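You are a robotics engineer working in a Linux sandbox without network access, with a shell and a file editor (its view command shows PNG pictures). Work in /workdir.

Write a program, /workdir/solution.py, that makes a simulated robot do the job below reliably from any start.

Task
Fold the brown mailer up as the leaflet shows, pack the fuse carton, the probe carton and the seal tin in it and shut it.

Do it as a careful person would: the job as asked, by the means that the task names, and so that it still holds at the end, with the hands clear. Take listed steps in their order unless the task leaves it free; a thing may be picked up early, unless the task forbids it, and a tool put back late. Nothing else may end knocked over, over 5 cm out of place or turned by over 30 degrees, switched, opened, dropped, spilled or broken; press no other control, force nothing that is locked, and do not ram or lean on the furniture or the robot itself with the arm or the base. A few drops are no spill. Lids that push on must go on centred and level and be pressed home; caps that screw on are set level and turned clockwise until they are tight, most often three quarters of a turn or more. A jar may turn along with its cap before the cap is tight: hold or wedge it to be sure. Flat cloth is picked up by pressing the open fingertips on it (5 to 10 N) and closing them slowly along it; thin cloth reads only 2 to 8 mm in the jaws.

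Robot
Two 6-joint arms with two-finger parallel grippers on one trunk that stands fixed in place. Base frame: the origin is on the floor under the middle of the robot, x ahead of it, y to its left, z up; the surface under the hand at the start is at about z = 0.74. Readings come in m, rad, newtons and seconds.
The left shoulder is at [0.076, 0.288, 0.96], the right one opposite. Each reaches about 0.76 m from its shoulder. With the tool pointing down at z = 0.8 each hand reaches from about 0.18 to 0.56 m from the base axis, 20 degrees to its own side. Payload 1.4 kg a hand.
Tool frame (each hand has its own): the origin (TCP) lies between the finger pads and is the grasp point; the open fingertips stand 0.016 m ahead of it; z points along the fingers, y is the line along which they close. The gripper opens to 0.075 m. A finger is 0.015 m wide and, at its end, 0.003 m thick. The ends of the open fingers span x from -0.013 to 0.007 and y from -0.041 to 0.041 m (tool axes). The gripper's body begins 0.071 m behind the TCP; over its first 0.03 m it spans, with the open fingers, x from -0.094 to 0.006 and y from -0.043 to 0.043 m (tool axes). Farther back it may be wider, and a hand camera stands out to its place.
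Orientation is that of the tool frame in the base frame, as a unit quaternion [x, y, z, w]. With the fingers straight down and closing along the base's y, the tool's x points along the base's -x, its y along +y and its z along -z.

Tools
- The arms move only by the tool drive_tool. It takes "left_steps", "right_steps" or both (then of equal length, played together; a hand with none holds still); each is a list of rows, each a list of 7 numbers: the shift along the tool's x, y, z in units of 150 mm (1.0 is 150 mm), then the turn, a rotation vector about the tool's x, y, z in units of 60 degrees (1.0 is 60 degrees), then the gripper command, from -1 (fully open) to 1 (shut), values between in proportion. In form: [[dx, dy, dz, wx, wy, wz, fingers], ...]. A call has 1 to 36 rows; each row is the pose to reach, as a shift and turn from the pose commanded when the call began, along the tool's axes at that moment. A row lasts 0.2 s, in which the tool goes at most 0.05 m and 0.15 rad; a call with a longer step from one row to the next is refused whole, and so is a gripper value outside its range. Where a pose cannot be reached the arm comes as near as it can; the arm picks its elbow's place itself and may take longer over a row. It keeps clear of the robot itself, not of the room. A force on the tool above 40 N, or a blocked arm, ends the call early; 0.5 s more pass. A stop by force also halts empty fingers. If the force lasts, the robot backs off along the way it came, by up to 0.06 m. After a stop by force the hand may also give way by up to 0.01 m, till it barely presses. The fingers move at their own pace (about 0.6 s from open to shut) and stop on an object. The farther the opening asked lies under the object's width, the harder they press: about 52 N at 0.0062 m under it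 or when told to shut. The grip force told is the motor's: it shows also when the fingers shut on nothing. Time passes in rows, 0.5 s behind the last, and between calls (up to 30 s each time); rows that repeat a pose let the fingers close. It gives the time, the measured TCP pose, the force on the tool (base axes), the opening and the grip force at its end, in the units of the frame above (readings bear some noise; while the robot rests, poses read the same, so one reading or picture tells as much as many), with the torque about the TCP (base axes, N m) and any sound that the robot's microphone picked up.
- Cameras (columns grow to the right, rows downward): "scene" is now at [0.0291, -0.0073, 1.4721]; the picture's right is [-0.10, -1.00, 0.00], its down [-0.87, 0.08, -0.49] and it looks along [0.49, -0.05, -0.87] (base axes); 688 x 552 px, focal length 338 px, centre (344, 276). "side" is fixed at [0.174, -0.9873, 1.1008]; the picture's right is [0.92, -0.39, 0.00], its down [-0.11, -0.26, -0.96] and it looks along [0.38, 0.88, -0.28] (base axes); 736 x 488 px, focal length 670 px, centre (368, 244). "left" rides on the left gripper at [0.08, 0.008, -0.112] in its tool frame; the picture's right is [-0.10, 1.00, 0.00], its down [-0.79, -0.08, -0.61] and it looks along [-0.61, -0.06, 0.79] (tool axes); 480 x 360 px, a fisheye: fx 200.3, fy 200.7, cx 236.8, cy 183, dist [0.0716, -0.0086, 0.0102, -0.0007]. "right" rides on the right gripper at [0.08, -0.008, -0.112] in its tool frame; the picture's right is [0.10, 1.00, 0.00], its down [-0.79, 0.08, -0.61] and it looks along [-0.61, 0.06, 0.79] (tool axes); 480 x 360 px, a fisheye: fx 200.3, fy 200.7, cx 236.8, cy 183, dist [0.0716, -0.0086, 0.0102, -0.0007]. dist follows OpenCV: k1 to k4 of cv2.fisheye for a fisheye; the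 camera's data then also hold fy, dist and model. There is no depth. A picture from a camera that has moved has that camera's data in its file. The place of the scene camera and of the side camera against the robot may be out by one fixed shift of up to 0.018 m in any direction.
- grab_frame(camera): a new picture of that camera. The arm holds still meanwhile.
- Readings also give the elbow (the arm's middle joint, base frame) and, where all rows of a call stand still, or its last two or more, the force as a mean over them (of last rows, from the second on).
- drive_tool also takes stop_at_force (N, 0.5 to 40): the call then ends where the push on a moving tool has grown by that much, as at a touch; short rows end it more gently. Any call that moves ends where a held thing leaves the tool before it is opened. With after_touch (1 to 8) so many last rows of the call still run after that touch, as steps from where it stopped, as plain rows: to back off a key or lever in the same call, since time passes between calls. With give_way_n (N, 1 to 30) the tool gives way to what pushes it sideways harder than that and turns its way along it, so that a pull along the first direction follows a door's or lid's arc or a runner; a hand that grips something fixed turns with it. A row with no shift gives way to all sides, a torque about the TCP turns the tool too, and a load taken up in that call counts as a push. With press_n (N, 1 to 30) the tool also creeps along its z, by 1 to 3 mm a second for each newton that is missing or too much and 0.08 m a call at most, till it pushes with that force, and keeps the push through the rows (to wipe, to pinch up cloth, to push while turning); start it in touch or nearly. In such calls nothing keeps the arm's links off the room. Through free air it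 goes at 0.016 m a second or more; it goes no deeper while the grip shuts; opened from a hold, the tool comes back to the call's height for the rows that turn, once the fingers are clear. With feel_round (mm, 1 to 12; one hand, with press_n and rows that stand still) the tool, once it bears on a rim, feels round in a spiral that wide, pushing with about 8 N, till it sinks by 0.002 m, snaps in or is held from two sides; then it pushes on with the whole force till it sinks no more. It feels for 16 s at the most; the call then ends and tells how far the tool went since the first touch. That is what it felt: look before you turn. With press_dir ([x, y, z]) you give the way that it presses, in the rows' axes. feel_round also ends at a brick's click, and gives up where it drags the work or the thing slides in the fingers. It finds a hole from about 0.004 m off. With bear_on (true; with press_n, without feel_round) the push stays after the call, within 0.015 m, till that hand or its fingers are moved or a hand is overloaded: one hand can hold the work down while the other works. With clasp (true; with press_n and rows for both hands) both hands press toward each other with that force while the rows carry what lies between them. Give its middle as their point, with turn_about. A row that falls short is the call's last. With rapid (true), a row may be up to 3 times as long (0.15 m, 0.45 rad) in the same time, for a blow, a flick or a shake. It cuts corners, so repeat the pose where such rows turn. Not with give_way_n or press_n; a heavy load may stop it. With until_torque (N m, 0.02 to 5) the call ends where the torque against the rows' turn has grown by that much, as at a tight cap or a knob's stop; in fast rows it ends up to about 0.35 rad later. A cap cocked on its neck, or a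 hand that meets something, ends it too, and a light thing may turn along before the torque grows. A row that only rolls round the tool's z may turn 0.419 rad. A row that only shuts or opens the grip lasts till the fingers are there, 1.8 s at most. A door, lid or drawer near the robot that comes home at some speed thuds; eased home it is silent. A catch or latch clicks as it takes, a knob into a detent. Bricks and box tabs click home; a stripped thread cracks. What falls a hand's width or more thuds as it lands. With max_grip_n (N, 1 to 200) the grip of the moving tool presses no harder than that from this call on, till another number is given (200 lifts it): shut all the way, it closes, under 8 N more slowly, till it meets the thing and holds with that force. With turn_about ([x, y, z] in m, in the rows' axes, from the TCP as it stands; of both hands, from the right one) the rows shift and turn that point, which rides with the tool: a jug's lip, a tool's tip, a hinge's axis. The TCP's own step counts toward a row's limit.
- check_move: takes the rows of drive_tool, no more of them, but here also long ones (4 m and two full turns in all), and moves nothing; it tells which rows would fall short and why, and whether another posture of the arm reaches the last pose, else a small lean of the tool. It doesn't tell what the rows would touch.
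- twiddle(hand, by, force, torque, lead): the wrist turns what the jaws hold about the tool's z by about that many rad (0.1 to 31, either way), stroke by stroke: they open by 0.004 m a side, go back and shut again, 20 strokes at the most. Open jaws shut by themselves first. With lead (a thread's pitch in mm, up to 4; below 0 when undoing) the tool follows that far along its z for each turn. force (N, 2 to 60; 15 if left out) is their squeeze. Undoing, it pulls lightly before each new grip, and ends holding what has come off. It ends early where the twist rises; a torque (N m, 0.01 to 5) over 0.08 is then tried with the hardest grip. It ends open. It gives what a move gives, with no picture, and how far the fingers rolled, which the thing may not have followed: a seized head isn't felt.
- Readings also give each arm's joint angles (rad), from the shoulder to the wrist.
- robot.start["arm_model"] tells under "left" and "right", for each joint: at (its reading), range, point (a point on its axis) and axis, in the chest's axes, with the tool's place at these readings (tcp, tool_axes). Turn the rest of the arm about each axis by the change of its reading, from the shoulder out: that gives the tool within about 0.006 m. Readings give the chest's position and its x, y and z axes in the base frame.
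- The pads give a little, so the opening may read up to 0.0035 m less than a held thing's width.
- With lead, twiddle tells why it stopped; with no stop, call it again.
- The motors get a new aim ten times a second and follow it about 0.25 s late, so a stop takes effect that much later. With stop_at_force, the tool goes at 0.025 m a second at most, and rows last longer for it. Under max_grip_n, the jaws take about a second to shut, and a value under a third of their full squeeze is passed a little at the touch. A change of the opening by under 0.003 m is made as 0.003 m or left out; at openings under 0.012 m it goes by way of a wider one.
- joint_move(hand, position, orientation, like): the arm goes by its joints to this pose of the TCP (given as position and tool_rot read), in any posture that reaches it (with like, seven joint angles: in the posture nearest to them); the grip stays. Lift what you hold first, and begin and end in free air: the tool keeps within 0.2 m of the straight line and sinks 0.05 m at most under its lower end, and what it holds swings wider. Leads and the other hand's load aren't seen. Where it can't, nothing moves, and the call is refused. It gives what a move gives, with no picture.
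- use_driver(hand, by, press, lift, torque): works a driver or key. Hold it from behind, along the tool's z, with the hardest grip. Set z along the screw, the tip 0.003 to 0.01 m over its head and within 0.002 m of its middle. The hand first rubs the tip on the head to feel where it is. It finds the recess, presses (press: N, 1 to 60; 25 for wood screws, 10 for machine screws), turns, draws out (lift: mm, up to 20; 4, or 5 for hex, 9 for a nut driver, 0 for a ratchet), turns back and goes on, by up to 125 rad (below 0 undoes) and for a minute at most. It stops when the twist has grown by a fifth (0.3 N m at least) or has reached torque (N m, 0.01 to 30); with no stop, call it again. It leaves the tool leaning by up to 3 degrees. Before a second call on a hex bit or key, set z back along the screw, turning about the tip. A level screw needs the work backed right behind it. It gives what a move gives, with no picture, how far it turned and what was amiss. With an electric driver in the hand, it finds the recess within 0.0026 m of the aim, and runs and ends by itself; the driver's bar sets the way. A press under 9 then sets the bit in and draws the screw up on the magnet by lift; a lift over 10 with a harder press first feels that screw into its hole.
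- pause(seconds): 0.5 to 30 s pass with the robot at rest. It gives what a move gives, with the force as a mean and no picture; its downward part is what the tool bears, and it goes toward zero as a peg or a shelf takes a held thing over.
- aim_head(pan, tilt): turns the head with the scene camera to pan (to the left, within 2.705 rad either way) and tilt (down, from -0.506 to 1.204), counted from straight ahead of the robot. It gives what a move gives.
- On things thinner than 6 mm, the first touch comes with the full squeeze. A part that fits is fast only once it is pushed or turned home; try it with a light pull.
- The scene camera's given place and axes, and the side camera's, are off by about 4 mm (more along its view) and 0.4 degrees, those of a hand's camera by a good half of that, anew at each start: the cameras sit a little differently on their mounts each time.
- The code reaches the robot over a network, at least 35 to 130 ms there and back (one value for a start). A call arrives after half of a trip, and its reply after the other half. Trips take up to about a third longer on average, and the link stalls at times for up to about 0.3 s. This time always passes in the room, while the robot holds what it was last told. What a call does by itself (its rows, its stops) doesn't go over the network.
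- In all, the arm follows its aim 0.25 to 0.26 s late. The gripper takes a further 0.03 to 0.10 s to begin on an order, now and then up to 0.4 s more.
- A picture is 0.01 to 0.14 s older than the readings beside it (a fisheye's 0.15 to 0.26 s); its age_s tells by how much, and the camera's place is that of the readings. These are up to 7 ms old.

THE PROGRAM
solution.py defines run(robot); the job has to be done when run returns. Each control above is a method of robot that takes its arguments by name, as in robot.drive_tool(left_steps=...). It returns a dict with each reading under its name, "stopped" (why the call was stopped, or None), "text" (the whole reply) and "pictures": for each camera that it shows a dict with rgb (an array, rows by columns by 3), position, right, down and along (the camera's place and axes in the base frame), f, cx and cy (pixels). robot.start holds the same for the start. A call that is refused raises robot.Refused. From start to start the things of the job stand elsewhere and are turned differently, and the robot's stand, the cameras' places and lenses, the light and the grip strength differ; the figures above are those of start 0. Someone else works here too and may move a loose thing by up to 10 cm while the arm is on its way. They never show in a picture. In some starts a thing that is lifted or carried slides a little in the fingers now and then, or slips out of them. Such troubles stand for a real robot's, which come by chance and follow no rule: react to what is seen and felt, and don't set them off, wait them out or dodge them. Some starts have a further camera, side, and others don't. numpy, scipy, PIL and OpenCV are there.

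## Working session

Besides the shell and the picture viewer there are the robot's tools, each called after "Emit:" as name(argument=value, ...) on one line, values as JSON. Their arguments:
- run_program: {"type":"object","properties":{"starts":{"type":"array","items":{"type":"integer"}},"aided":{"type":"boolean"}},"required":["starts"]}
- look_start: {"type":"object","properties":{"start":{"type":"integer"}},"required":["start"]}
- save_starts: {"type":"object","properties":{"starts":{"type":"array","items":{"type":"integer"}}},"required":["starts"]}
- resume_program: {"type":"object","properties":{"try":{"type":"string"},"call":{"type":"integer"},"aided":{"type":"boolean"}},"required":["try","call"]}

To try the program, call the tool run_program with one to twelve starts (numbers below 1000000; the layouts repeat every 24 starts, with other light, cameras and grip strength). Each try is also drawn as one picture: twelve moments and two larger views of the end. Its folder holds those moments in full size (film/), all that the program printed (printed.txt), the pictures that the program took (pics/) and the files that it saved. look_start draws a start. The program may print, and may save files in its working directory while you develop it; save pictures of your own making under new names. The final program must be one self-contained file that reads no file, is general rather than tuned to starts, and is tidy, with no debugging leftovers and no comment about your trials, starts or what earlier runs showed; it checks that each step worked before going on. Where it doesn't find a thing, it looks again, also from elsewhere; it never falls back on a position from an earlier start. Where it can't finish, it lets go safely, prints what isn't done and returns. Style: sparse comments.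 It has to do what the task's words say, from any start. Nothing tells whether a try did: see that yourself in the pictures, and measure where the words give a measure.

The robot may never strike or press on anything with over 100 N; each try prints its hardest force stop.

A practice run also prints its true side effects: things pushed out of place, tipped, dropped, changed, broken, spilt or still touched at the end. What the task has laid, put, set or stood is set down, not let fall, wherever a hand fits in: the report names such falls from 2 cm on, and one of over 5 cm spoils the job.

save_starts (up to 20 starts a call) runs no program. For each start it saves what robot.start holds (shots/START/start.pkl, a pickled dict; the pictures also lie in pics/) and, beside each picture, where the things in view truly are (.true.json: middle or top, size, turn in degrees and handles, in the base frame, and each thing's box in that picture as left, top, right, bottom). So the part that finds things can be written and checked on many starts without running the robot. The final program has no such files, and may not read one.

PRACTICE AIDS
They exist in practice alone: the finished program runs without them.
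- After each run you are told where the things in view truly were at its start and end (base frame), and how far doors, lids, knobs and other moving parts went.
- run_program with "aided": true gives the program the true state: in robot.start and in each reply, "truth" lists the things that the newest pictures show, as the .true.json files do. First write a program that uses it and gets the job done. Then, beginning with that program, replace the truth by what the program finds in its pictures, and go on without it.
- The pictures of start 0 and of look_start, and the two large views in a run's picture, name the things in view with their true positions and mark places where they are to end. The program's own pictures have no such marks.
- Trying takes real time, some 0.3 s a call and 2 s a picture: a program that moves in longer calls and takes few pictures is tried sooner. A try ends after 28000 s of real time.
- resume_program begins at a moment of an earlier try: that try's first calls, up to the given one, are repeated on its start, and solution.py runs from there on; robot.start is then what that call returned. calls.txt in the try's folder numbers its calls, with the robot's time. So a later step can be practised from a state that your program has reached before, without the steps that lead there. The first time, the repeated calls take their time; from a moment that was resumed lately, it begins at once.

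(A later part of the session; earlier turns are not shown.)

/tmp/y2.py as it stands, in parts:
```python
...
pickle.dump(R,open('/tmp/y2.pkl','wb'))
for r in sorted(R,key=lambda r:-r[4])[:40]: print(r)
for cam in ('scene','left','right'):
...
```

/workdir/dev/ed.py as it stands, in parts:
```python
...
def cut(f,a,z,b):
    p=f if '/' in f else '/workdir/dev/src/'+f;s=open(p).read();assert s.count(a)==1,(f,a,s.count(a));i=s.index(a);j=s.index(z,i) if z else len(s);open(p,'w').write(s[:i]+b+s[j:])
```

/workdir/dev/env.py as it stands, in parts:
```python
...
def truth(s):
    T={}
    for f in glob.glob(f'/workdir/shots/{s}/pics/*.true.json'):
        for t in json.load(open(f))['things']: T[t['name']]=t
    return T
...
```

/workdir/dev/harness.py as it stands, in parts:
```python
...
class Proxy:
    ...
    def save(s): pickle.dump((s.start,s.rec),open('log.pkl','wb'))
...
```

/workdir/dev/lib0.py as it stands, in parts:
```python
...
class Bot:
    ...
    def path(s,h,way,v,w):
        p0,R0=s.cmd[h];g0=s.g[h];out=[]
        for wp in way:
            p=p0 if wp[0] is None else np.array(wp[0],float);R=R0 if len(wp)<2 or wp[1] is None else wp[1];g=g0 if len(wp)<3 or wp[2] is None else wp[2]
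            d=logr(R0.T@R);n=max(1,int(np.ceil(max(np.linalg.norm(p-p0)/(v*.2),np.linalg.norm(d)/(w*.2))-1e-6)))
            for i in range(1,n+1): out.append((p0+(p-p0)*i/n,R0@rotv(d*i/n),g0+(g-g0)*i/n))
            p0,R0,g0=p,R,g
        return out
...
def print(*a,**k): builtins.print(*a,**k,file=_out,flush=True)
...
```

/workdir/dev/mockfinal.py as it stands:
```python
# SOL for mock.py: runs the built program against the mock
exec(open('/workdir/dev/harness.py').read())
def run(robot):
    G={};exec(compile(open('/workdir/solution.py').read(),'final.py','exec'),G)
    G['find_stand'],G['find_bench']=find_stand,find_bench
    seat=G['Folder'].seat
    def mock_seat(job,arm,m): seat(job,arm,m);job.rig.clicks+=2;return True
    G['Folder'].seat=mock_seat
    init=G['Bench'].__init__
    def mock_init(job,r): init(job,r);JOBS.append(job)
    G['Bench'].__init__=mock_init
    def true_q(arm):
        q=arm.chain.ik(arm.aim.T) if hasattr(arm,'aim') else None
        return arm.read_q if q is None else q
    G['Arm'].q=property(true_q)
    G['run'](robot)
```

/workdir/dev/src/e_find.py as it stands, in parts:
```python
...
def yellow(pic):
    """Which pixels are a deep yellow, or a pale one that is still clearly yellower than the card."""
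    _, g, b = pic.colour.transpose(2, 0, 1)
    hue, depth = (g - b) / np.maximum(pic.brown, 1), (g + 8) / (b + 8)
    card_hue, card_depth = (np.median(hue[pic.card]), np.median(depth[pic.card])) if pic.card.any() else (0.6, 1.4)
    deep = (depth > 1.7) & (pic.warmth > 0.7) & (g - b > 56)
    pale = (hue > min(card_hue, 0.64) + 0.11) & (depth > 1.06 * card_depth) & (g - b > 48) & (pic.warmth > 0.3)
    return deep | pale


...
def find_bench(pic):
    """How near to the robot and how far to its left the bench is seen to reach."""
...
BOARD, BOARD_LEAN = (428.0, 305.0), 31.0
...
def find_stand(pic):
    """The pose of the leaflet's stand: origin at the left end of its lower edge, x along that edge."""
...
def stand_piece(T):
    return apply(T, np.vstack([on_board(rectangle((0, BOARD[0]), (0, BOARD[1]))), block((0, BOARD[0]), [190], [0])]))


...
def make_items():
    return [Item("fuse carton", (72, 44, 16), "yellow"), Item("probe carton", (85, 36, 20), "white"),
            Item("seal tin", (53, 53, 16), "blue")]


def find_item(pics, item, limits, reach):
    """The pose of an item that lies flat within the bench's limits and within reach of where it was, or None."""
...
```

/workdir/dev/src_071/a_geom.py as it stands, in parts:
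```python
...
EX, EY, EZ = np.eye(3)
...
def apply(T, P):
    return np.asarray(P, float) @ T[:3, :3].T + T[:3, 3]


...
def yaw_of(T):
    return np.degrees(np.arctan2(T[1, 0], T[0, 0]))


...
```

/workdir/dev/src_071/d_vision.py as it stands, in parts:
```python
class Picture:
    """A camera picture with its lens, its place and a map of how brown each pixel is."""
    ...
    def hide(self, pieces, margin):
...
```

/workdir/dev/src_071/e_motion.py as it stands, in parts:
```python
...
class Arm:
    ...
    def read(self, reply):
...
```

View /workdir/pics/m.png

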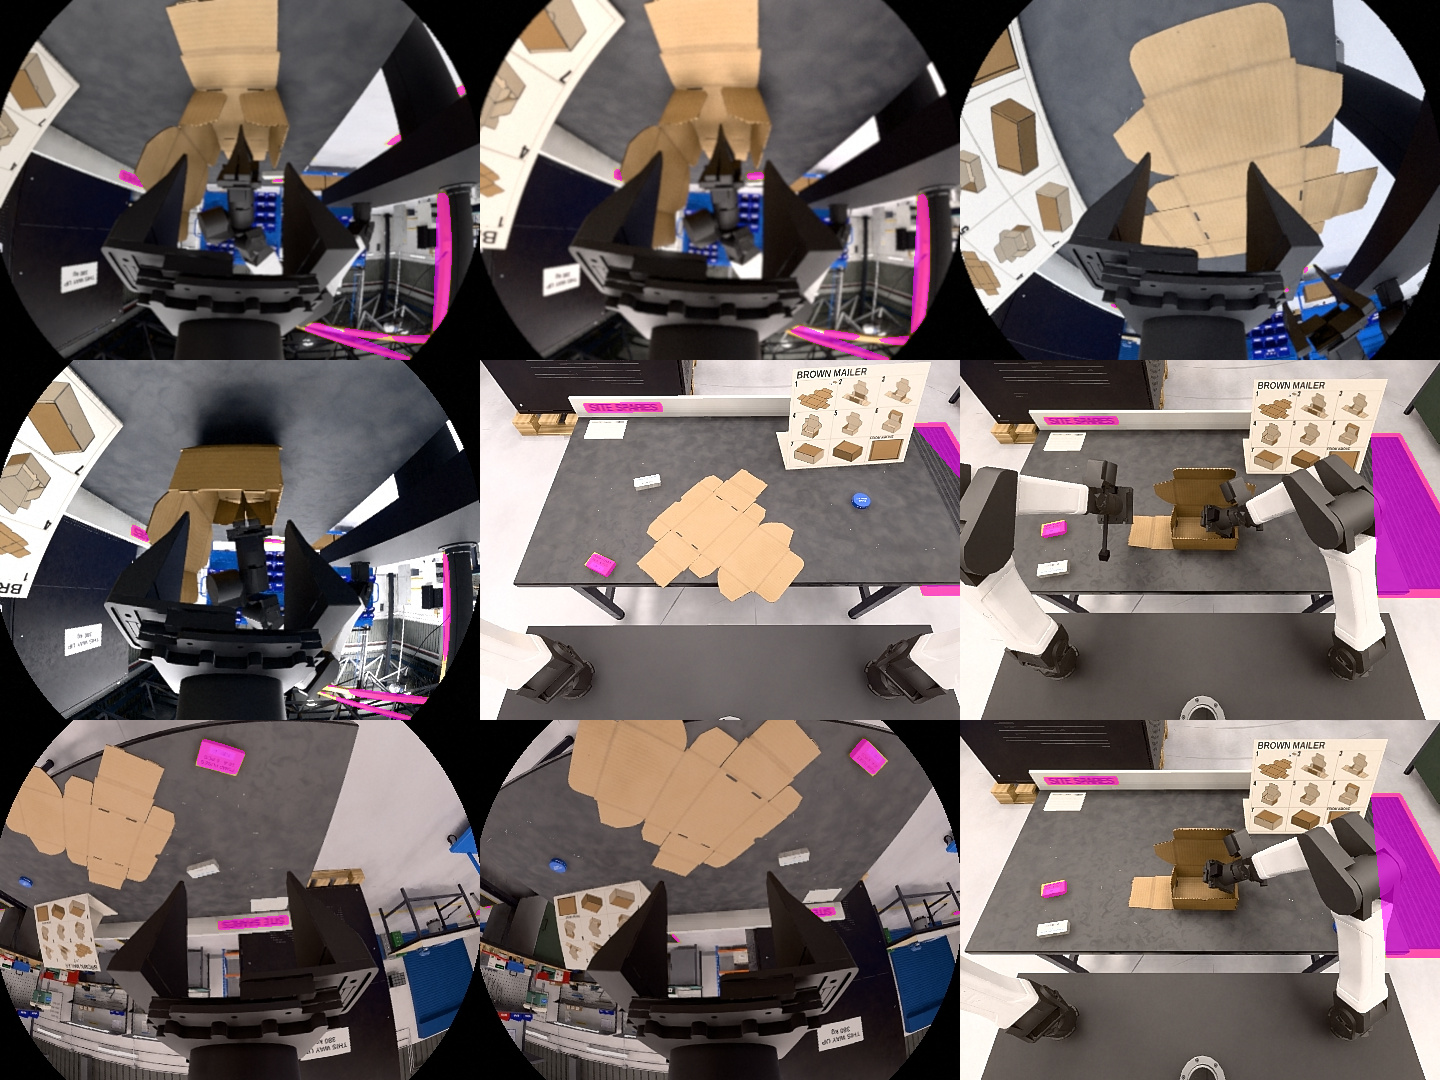

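```bash
cd /workdir/dev; cat > /tmp/e2.py <<'EOF'
exec(open('ed.py').read())
cut('e_find.py','''    card_hue, card_depth =''','''    return deep | pale''','''    card_hue = min(np.median(hue[pic.card]), 0.64) if pic.card.any() else 0.64
    deep = (depth > 1.7) & (pic.warmth > 0.7) & (g - b > 56)
    pale = (depth > 1.38) & (hue > card_hue + 0.11) & (pic.warmth > 0.3) & (g - b > 48)
''')
EOF
python3 /tmp/e2.py
cat > /tmp/y4.py <<'EOF'
exec(open('/workdir/dev/env.py').read())
from PIL import Image
from multiprocessing import Pool
cv2.setNumThreads(1)
def load(run,name,gain=1):
    d=json.load(open(f'{run}/pics/{name}.json')); d['rgb']=(np.array(Image.open(f'{run}/pics/{name}.png').convert('RGB'))*float(gain)).clip(0,255).astype('u1'); return Picture(name[4:],d)
def job(a):
    run,gain=a
    s=int(run.split('start')[1]); t=truth(s%24)
    names=sorted(os.path.basename(f)[:-4] for f in glob.glob(run+'/pics/*_scene.png'))
    p=load(run,names[1],gain); st=find_stand(p); near,left=find_bench(p)
    if st is None: return s,gain,'no stand'
    lim=(near,near+560),(apply(st,BOARD[0]*EX)[1]-40,left); p.hide([stand_piece(st)],1)
    out=[]
    for it in make_items():
        T=find_item([p],it,lim,np.inf)
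        if it.name not in t: out.append('?'); continue
        c=np.array(t[it.name]['centre'])*1000
        out.append(None if T is None else (tuple((T[:2,3]-c[:2]).round().astype(int).tolist()), 0 if it.round else int((yaw_of(T)-t[it.name]['yaw']+90)%180-90)))
    return s,gain,out
runs=sorted(glob.glob('/workdir/runs/067_*')+glob.glob('/workdir/runs/070_*')+glob.glob('/workdir/runs/071_*'))
jobs=[(r,1) for r in runs]+[(r,g) for r in runs if r[-3:] in('188','166','122','137','185','182') for g in (1.08,1.16)]
with Pool(2) as P:
    for r in P.map(job,jobs): print(r)
EOF
time OMP_NUM_THREADS=1 timeout 250 python3 /tmp/y4.py; sed -i 's/return (hue>h+0.11).*/return yellow(pic),h,d/' /tmp/y2.py; sed -i 's/for r in sorted(R,key=lambda r:-r\[4\])\[:40\]/for r in [r for r in sorted(R,key=lambda r:-r[4]) if "right" not in r[1] and r[0][-3:] not in ("166","188")][:12]/' /tmp/y2.py; OMP_NUM_THREADS=1 timeout 200 python3 /tmp/y2.py
```

```text
(120, 1, [((19, 21), -1), ((20, 20), 1), ((11, 14), 0)])
(122, 1, [((-3, -13), 1), ((-4, -13), 0), ((-4, -13), 0)])
(124, 1, [((4, 3), -1), ((4, 3), 1), ((3, -2), 0)])
(128, 1, [((15, -11), -1), ((14, -13), 0), ((8, -11), 0)])
(129, 1, [((14, 3), 0), ((13, 6), 0), ((7, -2), 0)])
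(131, 1, [((7, -15), 0), ((8, -14), 0), ((7, -14), 0)])
(132, 1, [((0, -7), 0), ((1, -8), 1), ((-3, -3), 0)])
(135, 1, [((13, 4), 1), ((14, 6), -2), ((11, 3), 0)])
(136, 1, [((2, 9), 1), ((3, 12), 0), ((0, 14), 0)])
(137, 1, [((2, 21), 0), ((4, 22), 0), ((-4, 21), 0)])
(138, 1, [((-9, -2), 0), ((-9, -3), 0), ((-13, -1), 0)])
(139, 1, [((13, 0), 0), ((13, 0), -1), ((12, -1), 0)])
(145, 1, [((5, -19), 0), ((6, -18), 0), ((7, -18), 0)])
(147, 1, [((10, 2), 0), ((10, 0), 0), ((7, 5), 0)])
(149, 1, [((-13, -10), 0), ((-14, -9), 0), ((-13, -5), 0)])
(150, 1, [((-3, -8), 0), ((-2, -6), 0), ((-5, -8), 0)])
(151, 1, [((9, -16), 0), ((9, -15), 0), ((4, -7), 0)])
(154, 1, [((-5, 3), 0), ((-5, 4), 1), ((-3, 7), 0)])
(157, 1, [((-13, -5), 0), ((-12, -3), 0), ((-13, -6), 0)])
(158, 1, [((7, 19), 1), ((7, 19), 0), ((6, 17), 0)])
(164, 1, [((-9, -7), 0), ((-5, -7), -2), ((-6, -11), 0)])
(165, 1, [((17, -8), 1), ((18, -7), -1), ((14, -10), 0)])
(166, 1, [((10, -5), -4), ((14, -1), -1), ((13, 0), 0)])
(167, 1, [((-2, -19), 0), ((-2, -18), 0), ((-2, -15), 0)])
(168, 1, [((22, -1), 0), ((23, 0), 0), ((20, -4), 0)])
(170, 1, [((1, -6), 1), ((-1, -10), 0), ((-6, -9), 0)])
(171, 1, [((1, 17), 0), ((5, 19), 0), ((5, 13), 0)])
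(176, 1, [((16, -5), 0), ((17, -6), 0), ((13, -6), 0)])
(177, 1, [((7, -13), 0), ((8, -9), -1), ((6, -11), 0)])
(178, 1, [((-11, 10), 0), ((-9, 10), 0), ((-14, 6), 0)])
(179, 1, [((5, -15), 0), ((7, -15), 0), ((5, -12), 0)])
(182, 1, [((13, 7), -1), ((14, 9), 0), ((7, 6), 0)])
(184, 1, [((6, -10), 4), ((5, -9), 0), ((0, -15), 0)])
(185, 1, [((13, 7), 1), ((15, 11), -2), ((13, 8), 0)])
(187, 1, [((-1, -12), 0), ((0, -9), -1), ((-7, -14), 0)])
(188, 1, [((-5, -15), -1), ((-3, -13), -1), ((-1, -11), 0)])
(122, 1.08, [((-3, -13), 1), ((-4, -14), 1), ((-4, -13), 0)])
(122, 1.16, [((-2, -14), 1), ((-4, -14), 1), ((-4, -13), 0)])
(137, 1.08, [((2, 20), 0), ((4, 22), 0), ((-4, 21), 0)])
(137, 1.16, [((2, 20), 0), ((4, 22), 0), ((-4, 21), 0)])
(166, 1.08, [((10, -5), -3), ((14, -1), -1), ((12, 0), 0)])
(166, 1.16, [((10, -6), -3), ((14, -1), -2), ((12, 0), 0)])
(182, 1.08, [((13, 7), -1), ((13, 8), 0), ((7, 6), 0)])
(182, 1.16, [((14, 7), 0), ((13, 8), 0), ((8, 8), 0)])
(185, 1.08, [((13, 7), 0), ((14, 11), -1), ((13, 8), 0)])
(185, 1.16, [((13, 7), 0), ((14, 11), -1), ((13, 8), 0)])
(188, 1.08, [((-6, -16), 0), ((-3, -13), -1), ((-1, -11), 0)])
(188, 1.16, [((-7, -18), 0), ((-3, -13), -1), ((-1, -11), 0)])
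1538
('071_start185', '378_scene', 4, 35, 28, 0.59, 1.4)
('071_start185', '400_scene', 4, 35, 28, 0.59, 1.4)
('070_start151', '395_scene', 0, 25, 25, 0.63, 1.46)
('071_start179', '564_left', 189, 423, 24, 0.57, 1.48)
('067_start137', '261_scene', 10, 62, 15, 0.6, 1.38)
('067_start124', '353_scene', 12, 62, 14, 0.62, 1.45)
('067_start137', '300_scene', 19, 68, 12, 0.61, 1.44)
('070_start151', '300_scene', 3, 62, 12, 0.63, 1.37)
('071_start179', '160_left', 278, 441, 10, 0.62, 1.36)
('067_start136', '409_scene', 0, 8, 8, 0.59, 1.44)
('070_start151', '339_scene', 3, 58, 8, 0.63, 1.47)
('070_start158', '690_scene', 0, 6, 6, 0.61, 1.44)
scene 882
[[  0.     0.     0.     0.56   1.29]
 [  0.     0.     0.     0.56   1.32]
 [280.   335.5    0.     0.61   1.42]
 [327.   385.     0.     0.63   1.54]
 [372.19 415.    78.     0.64   1.59]
 [377.   426.    87.     0.66   1.62]]
left 375
[[   0.      0.      0.      0.54    1.18]
 [   0.      0.      0.      0.55    1.25]
 [   0.      0.      0.      0.59    1.4 ]
 [ 313.6   347.      0.      0.62    1.57]
 [1657.84 1716.82    3.26    0.76    1.72]
 [3316.   3427.     24.      0.79    1.74]]
right 281
[[   0.      0.      0.      0.55    1.21]
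 [   0.      0.      0.      0.56    1.23]
 [   1.     21.      0.      0.6     1.37]
 [ 468.    786.     70.      0.62    1.56]
 [1144.4  1503.8   232.6     0.72    1.73]
 [1402.   2056.    503.      0.91    1.85]]
real	0m19.254s
user	0m36.876s
sys	0m0.709s
```

```bash
cd /workdir/dev; python3 build.py; (SOL=/workdir/dev/mockfinal.py OMP_NUM_THREADS=1 DOG=400 timeout 420 python3 mock.py 20 > /tmp/m20.txt 2>&1 &)
cat > /tmp/y5.py <<'EOF'
exec(open('/workdir/dev/env.py').read())
from PIL import Image
cv2.setNumThreads(1)
def load(run,name):
    d=json.load(open(f'{run}/pics/{name}.json')); d['rgb']=np.array(Image.open(f'{run}/pics/{name}.png').convert('RGB')); return Picture(name[4:],d)
new=yellow
def old(pic):
    r,g,b=pic.colour.transpose(2,0,1)
    return (g + 8 > 1.7 * (b + 8)) & (pic.warmth > 0.7) & (g - b > 56)
it=make_items()[0]
for run in sorted(glob.glob('/workdir/runs/070_*')+glob.glob('/workdir/runs/071_*')):
    names=sorted(os.path.basename(f)[:-4] for f in glob.glob(run+'/pics/*_scene.png'))
    if len(names)<60: continue
    out=[]
    for n in names[-30:-8:2]:
        p=load(run,n); r=[]
        for yellow in (old,new):
            r.append(find_item([p],it,((280,500),(-130,130)),np.inf))
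        if r[0] is None and r[1] is None: out.append('-')
        elif r[0] is None: out.append('N(%d,%d)'%tuple(r[1][:2,3]))
        elif r[1] is None: out.append('LOST')
        else: out.append('%.1f/%.0f'%(np.linalg.norm(r[0][:3,3]-r[1][:3,3]),(yaw_of(r[0])-yaw_of(r[1])+90)%180-90))
    print(run[-3:],' '.join(out))
EOF
OMP_NUM_THREADS=1 timeout 250 python3 /tmp/y5.py
python3 - <<'EOF'
from PIL import Image
import glob
runs=[178,171,182,177,185,168,170,176,179,184,187]
W=Image.new('RGB',(4*380,3*330))
for i,s in enumerate(runs):
    f=sorted(glob.glob(f'/workdir/runs/071_start{s}/pics/*_left.png'))[-1]
    im=Image.open(f).convert('RGB').crop((90,0,390,260)).resize((380,330),Image.LANCZOS)
    W.paste(im,(i%4*380,i//4*330))
W.save('/workdir/pics/m.png')
EOF
sleep 45; cat /tmp/m20.txt
```

```text
2502 lines, longest 128
145 0.0/0 0.0/0 0.0/0 0.3/-0 0.0/0 0.0/0 0.3/-0 - 0.0/0 0.6/0 0.3/1
147 0.0/0 0.0/0 0.0/0 0.1/-0 0.1/-0 0.1/-0 0.7/1 - 0.1/0 0.2/0 0.2/-0
149 0.5/1 0.2/1 0.5/1 0.8/0 0.6/1 0.4/0 0.6/1 - 2.0/0 0.5/-1 0.1/0
150 0.0/0 0.0/0 0.0/0 0.0/0 0.0/0 0.0/0 0.0/0 - 0.0/0 0.0/-0 0.0/0
151 0.0/0 0.0/0 0.0/0 0.0/0 0.0/0 0.0/0 0.0/0 - 0.3/-0 0.0/-0 0.4/0
154 0.0/0 0.0/0 0.0/0 0.0/0 0.0/0 0.0/0 0.0/0 - 0.3/0 0.0/0 0.0/0
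157 0.0/0 0.0/0 0.0/0 0.0/0 0.0/0 0.0/0 0.0/0 - 0.0/0 0.1/-0 0.5/-0
158 1.5/4 1.5/4 1.6/4 0.1/0 0.1/0 0.2/0 0.1/0 - 0.1/0 0.3/-0 0.1/0
164 - - - N(392,17) 0.0/0 0.0/0 0.0/0 0.0/0 0.0/0 0.0/0 0.0/0
165 0.0/0 0.0/0 0.0/0 0.0/0 0.0/0 0.0/-0 0.0/-0 - 1.2/3 0.0/0 1.7/1
166 0.0/0 0.0/0 0.0/0 0.0/0 0.0/0 0.0/0 0.0/0 - 0.0/0 0.6/1 0.0/0
167 0.0/0 0.0/0 0.0/0 0.0/0 0.0/0 0.0/0 0.0/0 - 0.0/0 0.2/0 1.1/1
168 0.0/0 0.0/0 0.1/0 0.0/0 0.5/1 0.0/-0 0.0/0 - 1.0/2 3.1/-6 0.1/0
170 0.0/0 0.0/0 0.0/0 0.2/0 0.6/1 0.7/0 1.3/-0 - 0.0/0 0.3/-0 0.3/-0
171 0.0/0 0.0/0 0.0/0 0.0/0 0.2/-0 0.4/0 1.0/1 - 0.0/0 1.1/1 0.2/-1
176 0.0/0 0.0/0 0.0/0 0.0/0 0.0/0 0.0/0 0.0/0 - 0.0/0 0.0/0 0.0/0
177 0.5/-1 0.0/0 0.0/0 0.0/0 0.1/-0 0.1/-0 1.0/2 - 0.7/1 0.8/1 0.9/1
178 0.0/0 0.0/0 0.0/0 0.0/0 0.0/0 0.0/0 0.0/0 - 0.0/0 0.1/0 0.0/0
179 0.0/0 0.0/0 0.0/0 0.2/0 0.0/0 0.2/0 0.0/0 - 0.0/-0 0.0/0 0.0/0
182 0.0/0 0.0/0 0.0/0 0.0/0 0.0/-0 0.0/-0 0.7/1 - 0.5/1 0.1/0 0.0/-0
184 0.6/-1 0.6/-1 0.6/-1 0.0/0 0.0/0 0.0/0 0.0/0 - 0.0/0 0.1/-0 0.0/-0
185 0.0/0 0.0/0 0.0/0 0.0/0 0.0/0 0.0/0 0.7/1 - 0.4/-0 0.0/0 0.4/-0
187 0.0/0 0.0/0 0.0/0 0.0/0 0.0/0 0.0/0 0.0/0 - 0.0/0 0.0/0 0.0/0
```

View /workdir/pics/m.png

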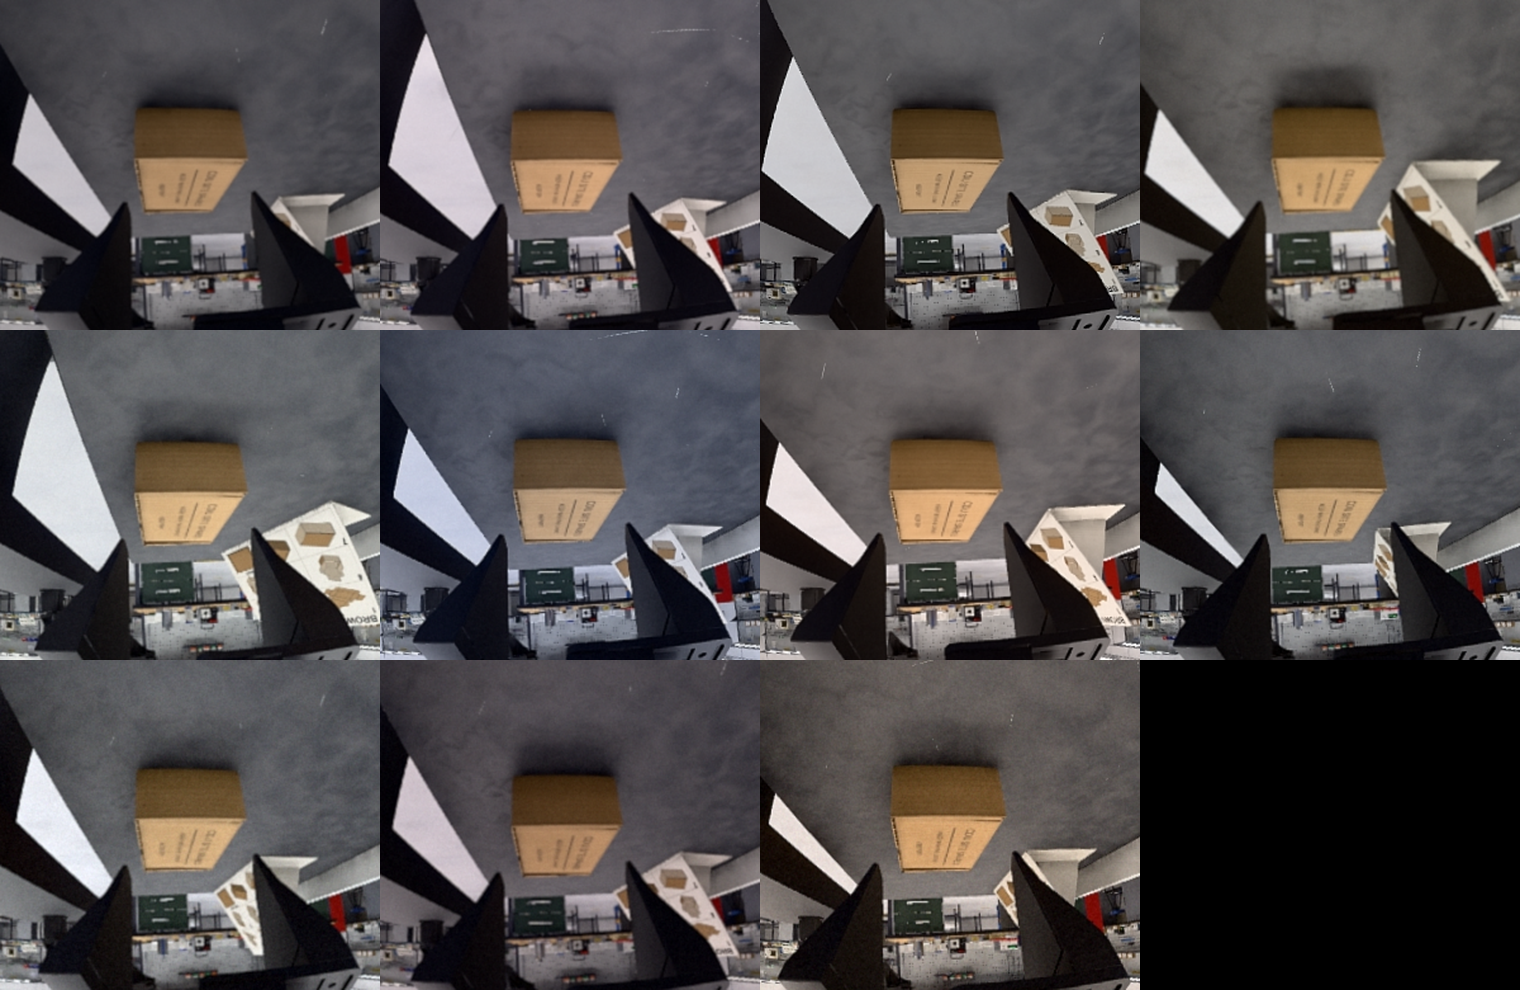

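```bash
cd /workdir/runs; sleep 20; cat /tmp/m20.txt; for s in 178 185 187; do echo == $s; grep -n -i -E "left the|slip|thud|max_grip" 071_start$s/calls.txt | cut -c1-260 | head -14; done; sed -n 1,3p 071_start178/calls.txt | cut -c1-300
```

```text
The mailer is folded, packed and shut.
 cpu 90.12743973731995
== 178
== 185
== 187
1 3.1 s drive_tool
2 7.0 s drive_tool
3 8.4 s aim_head
```

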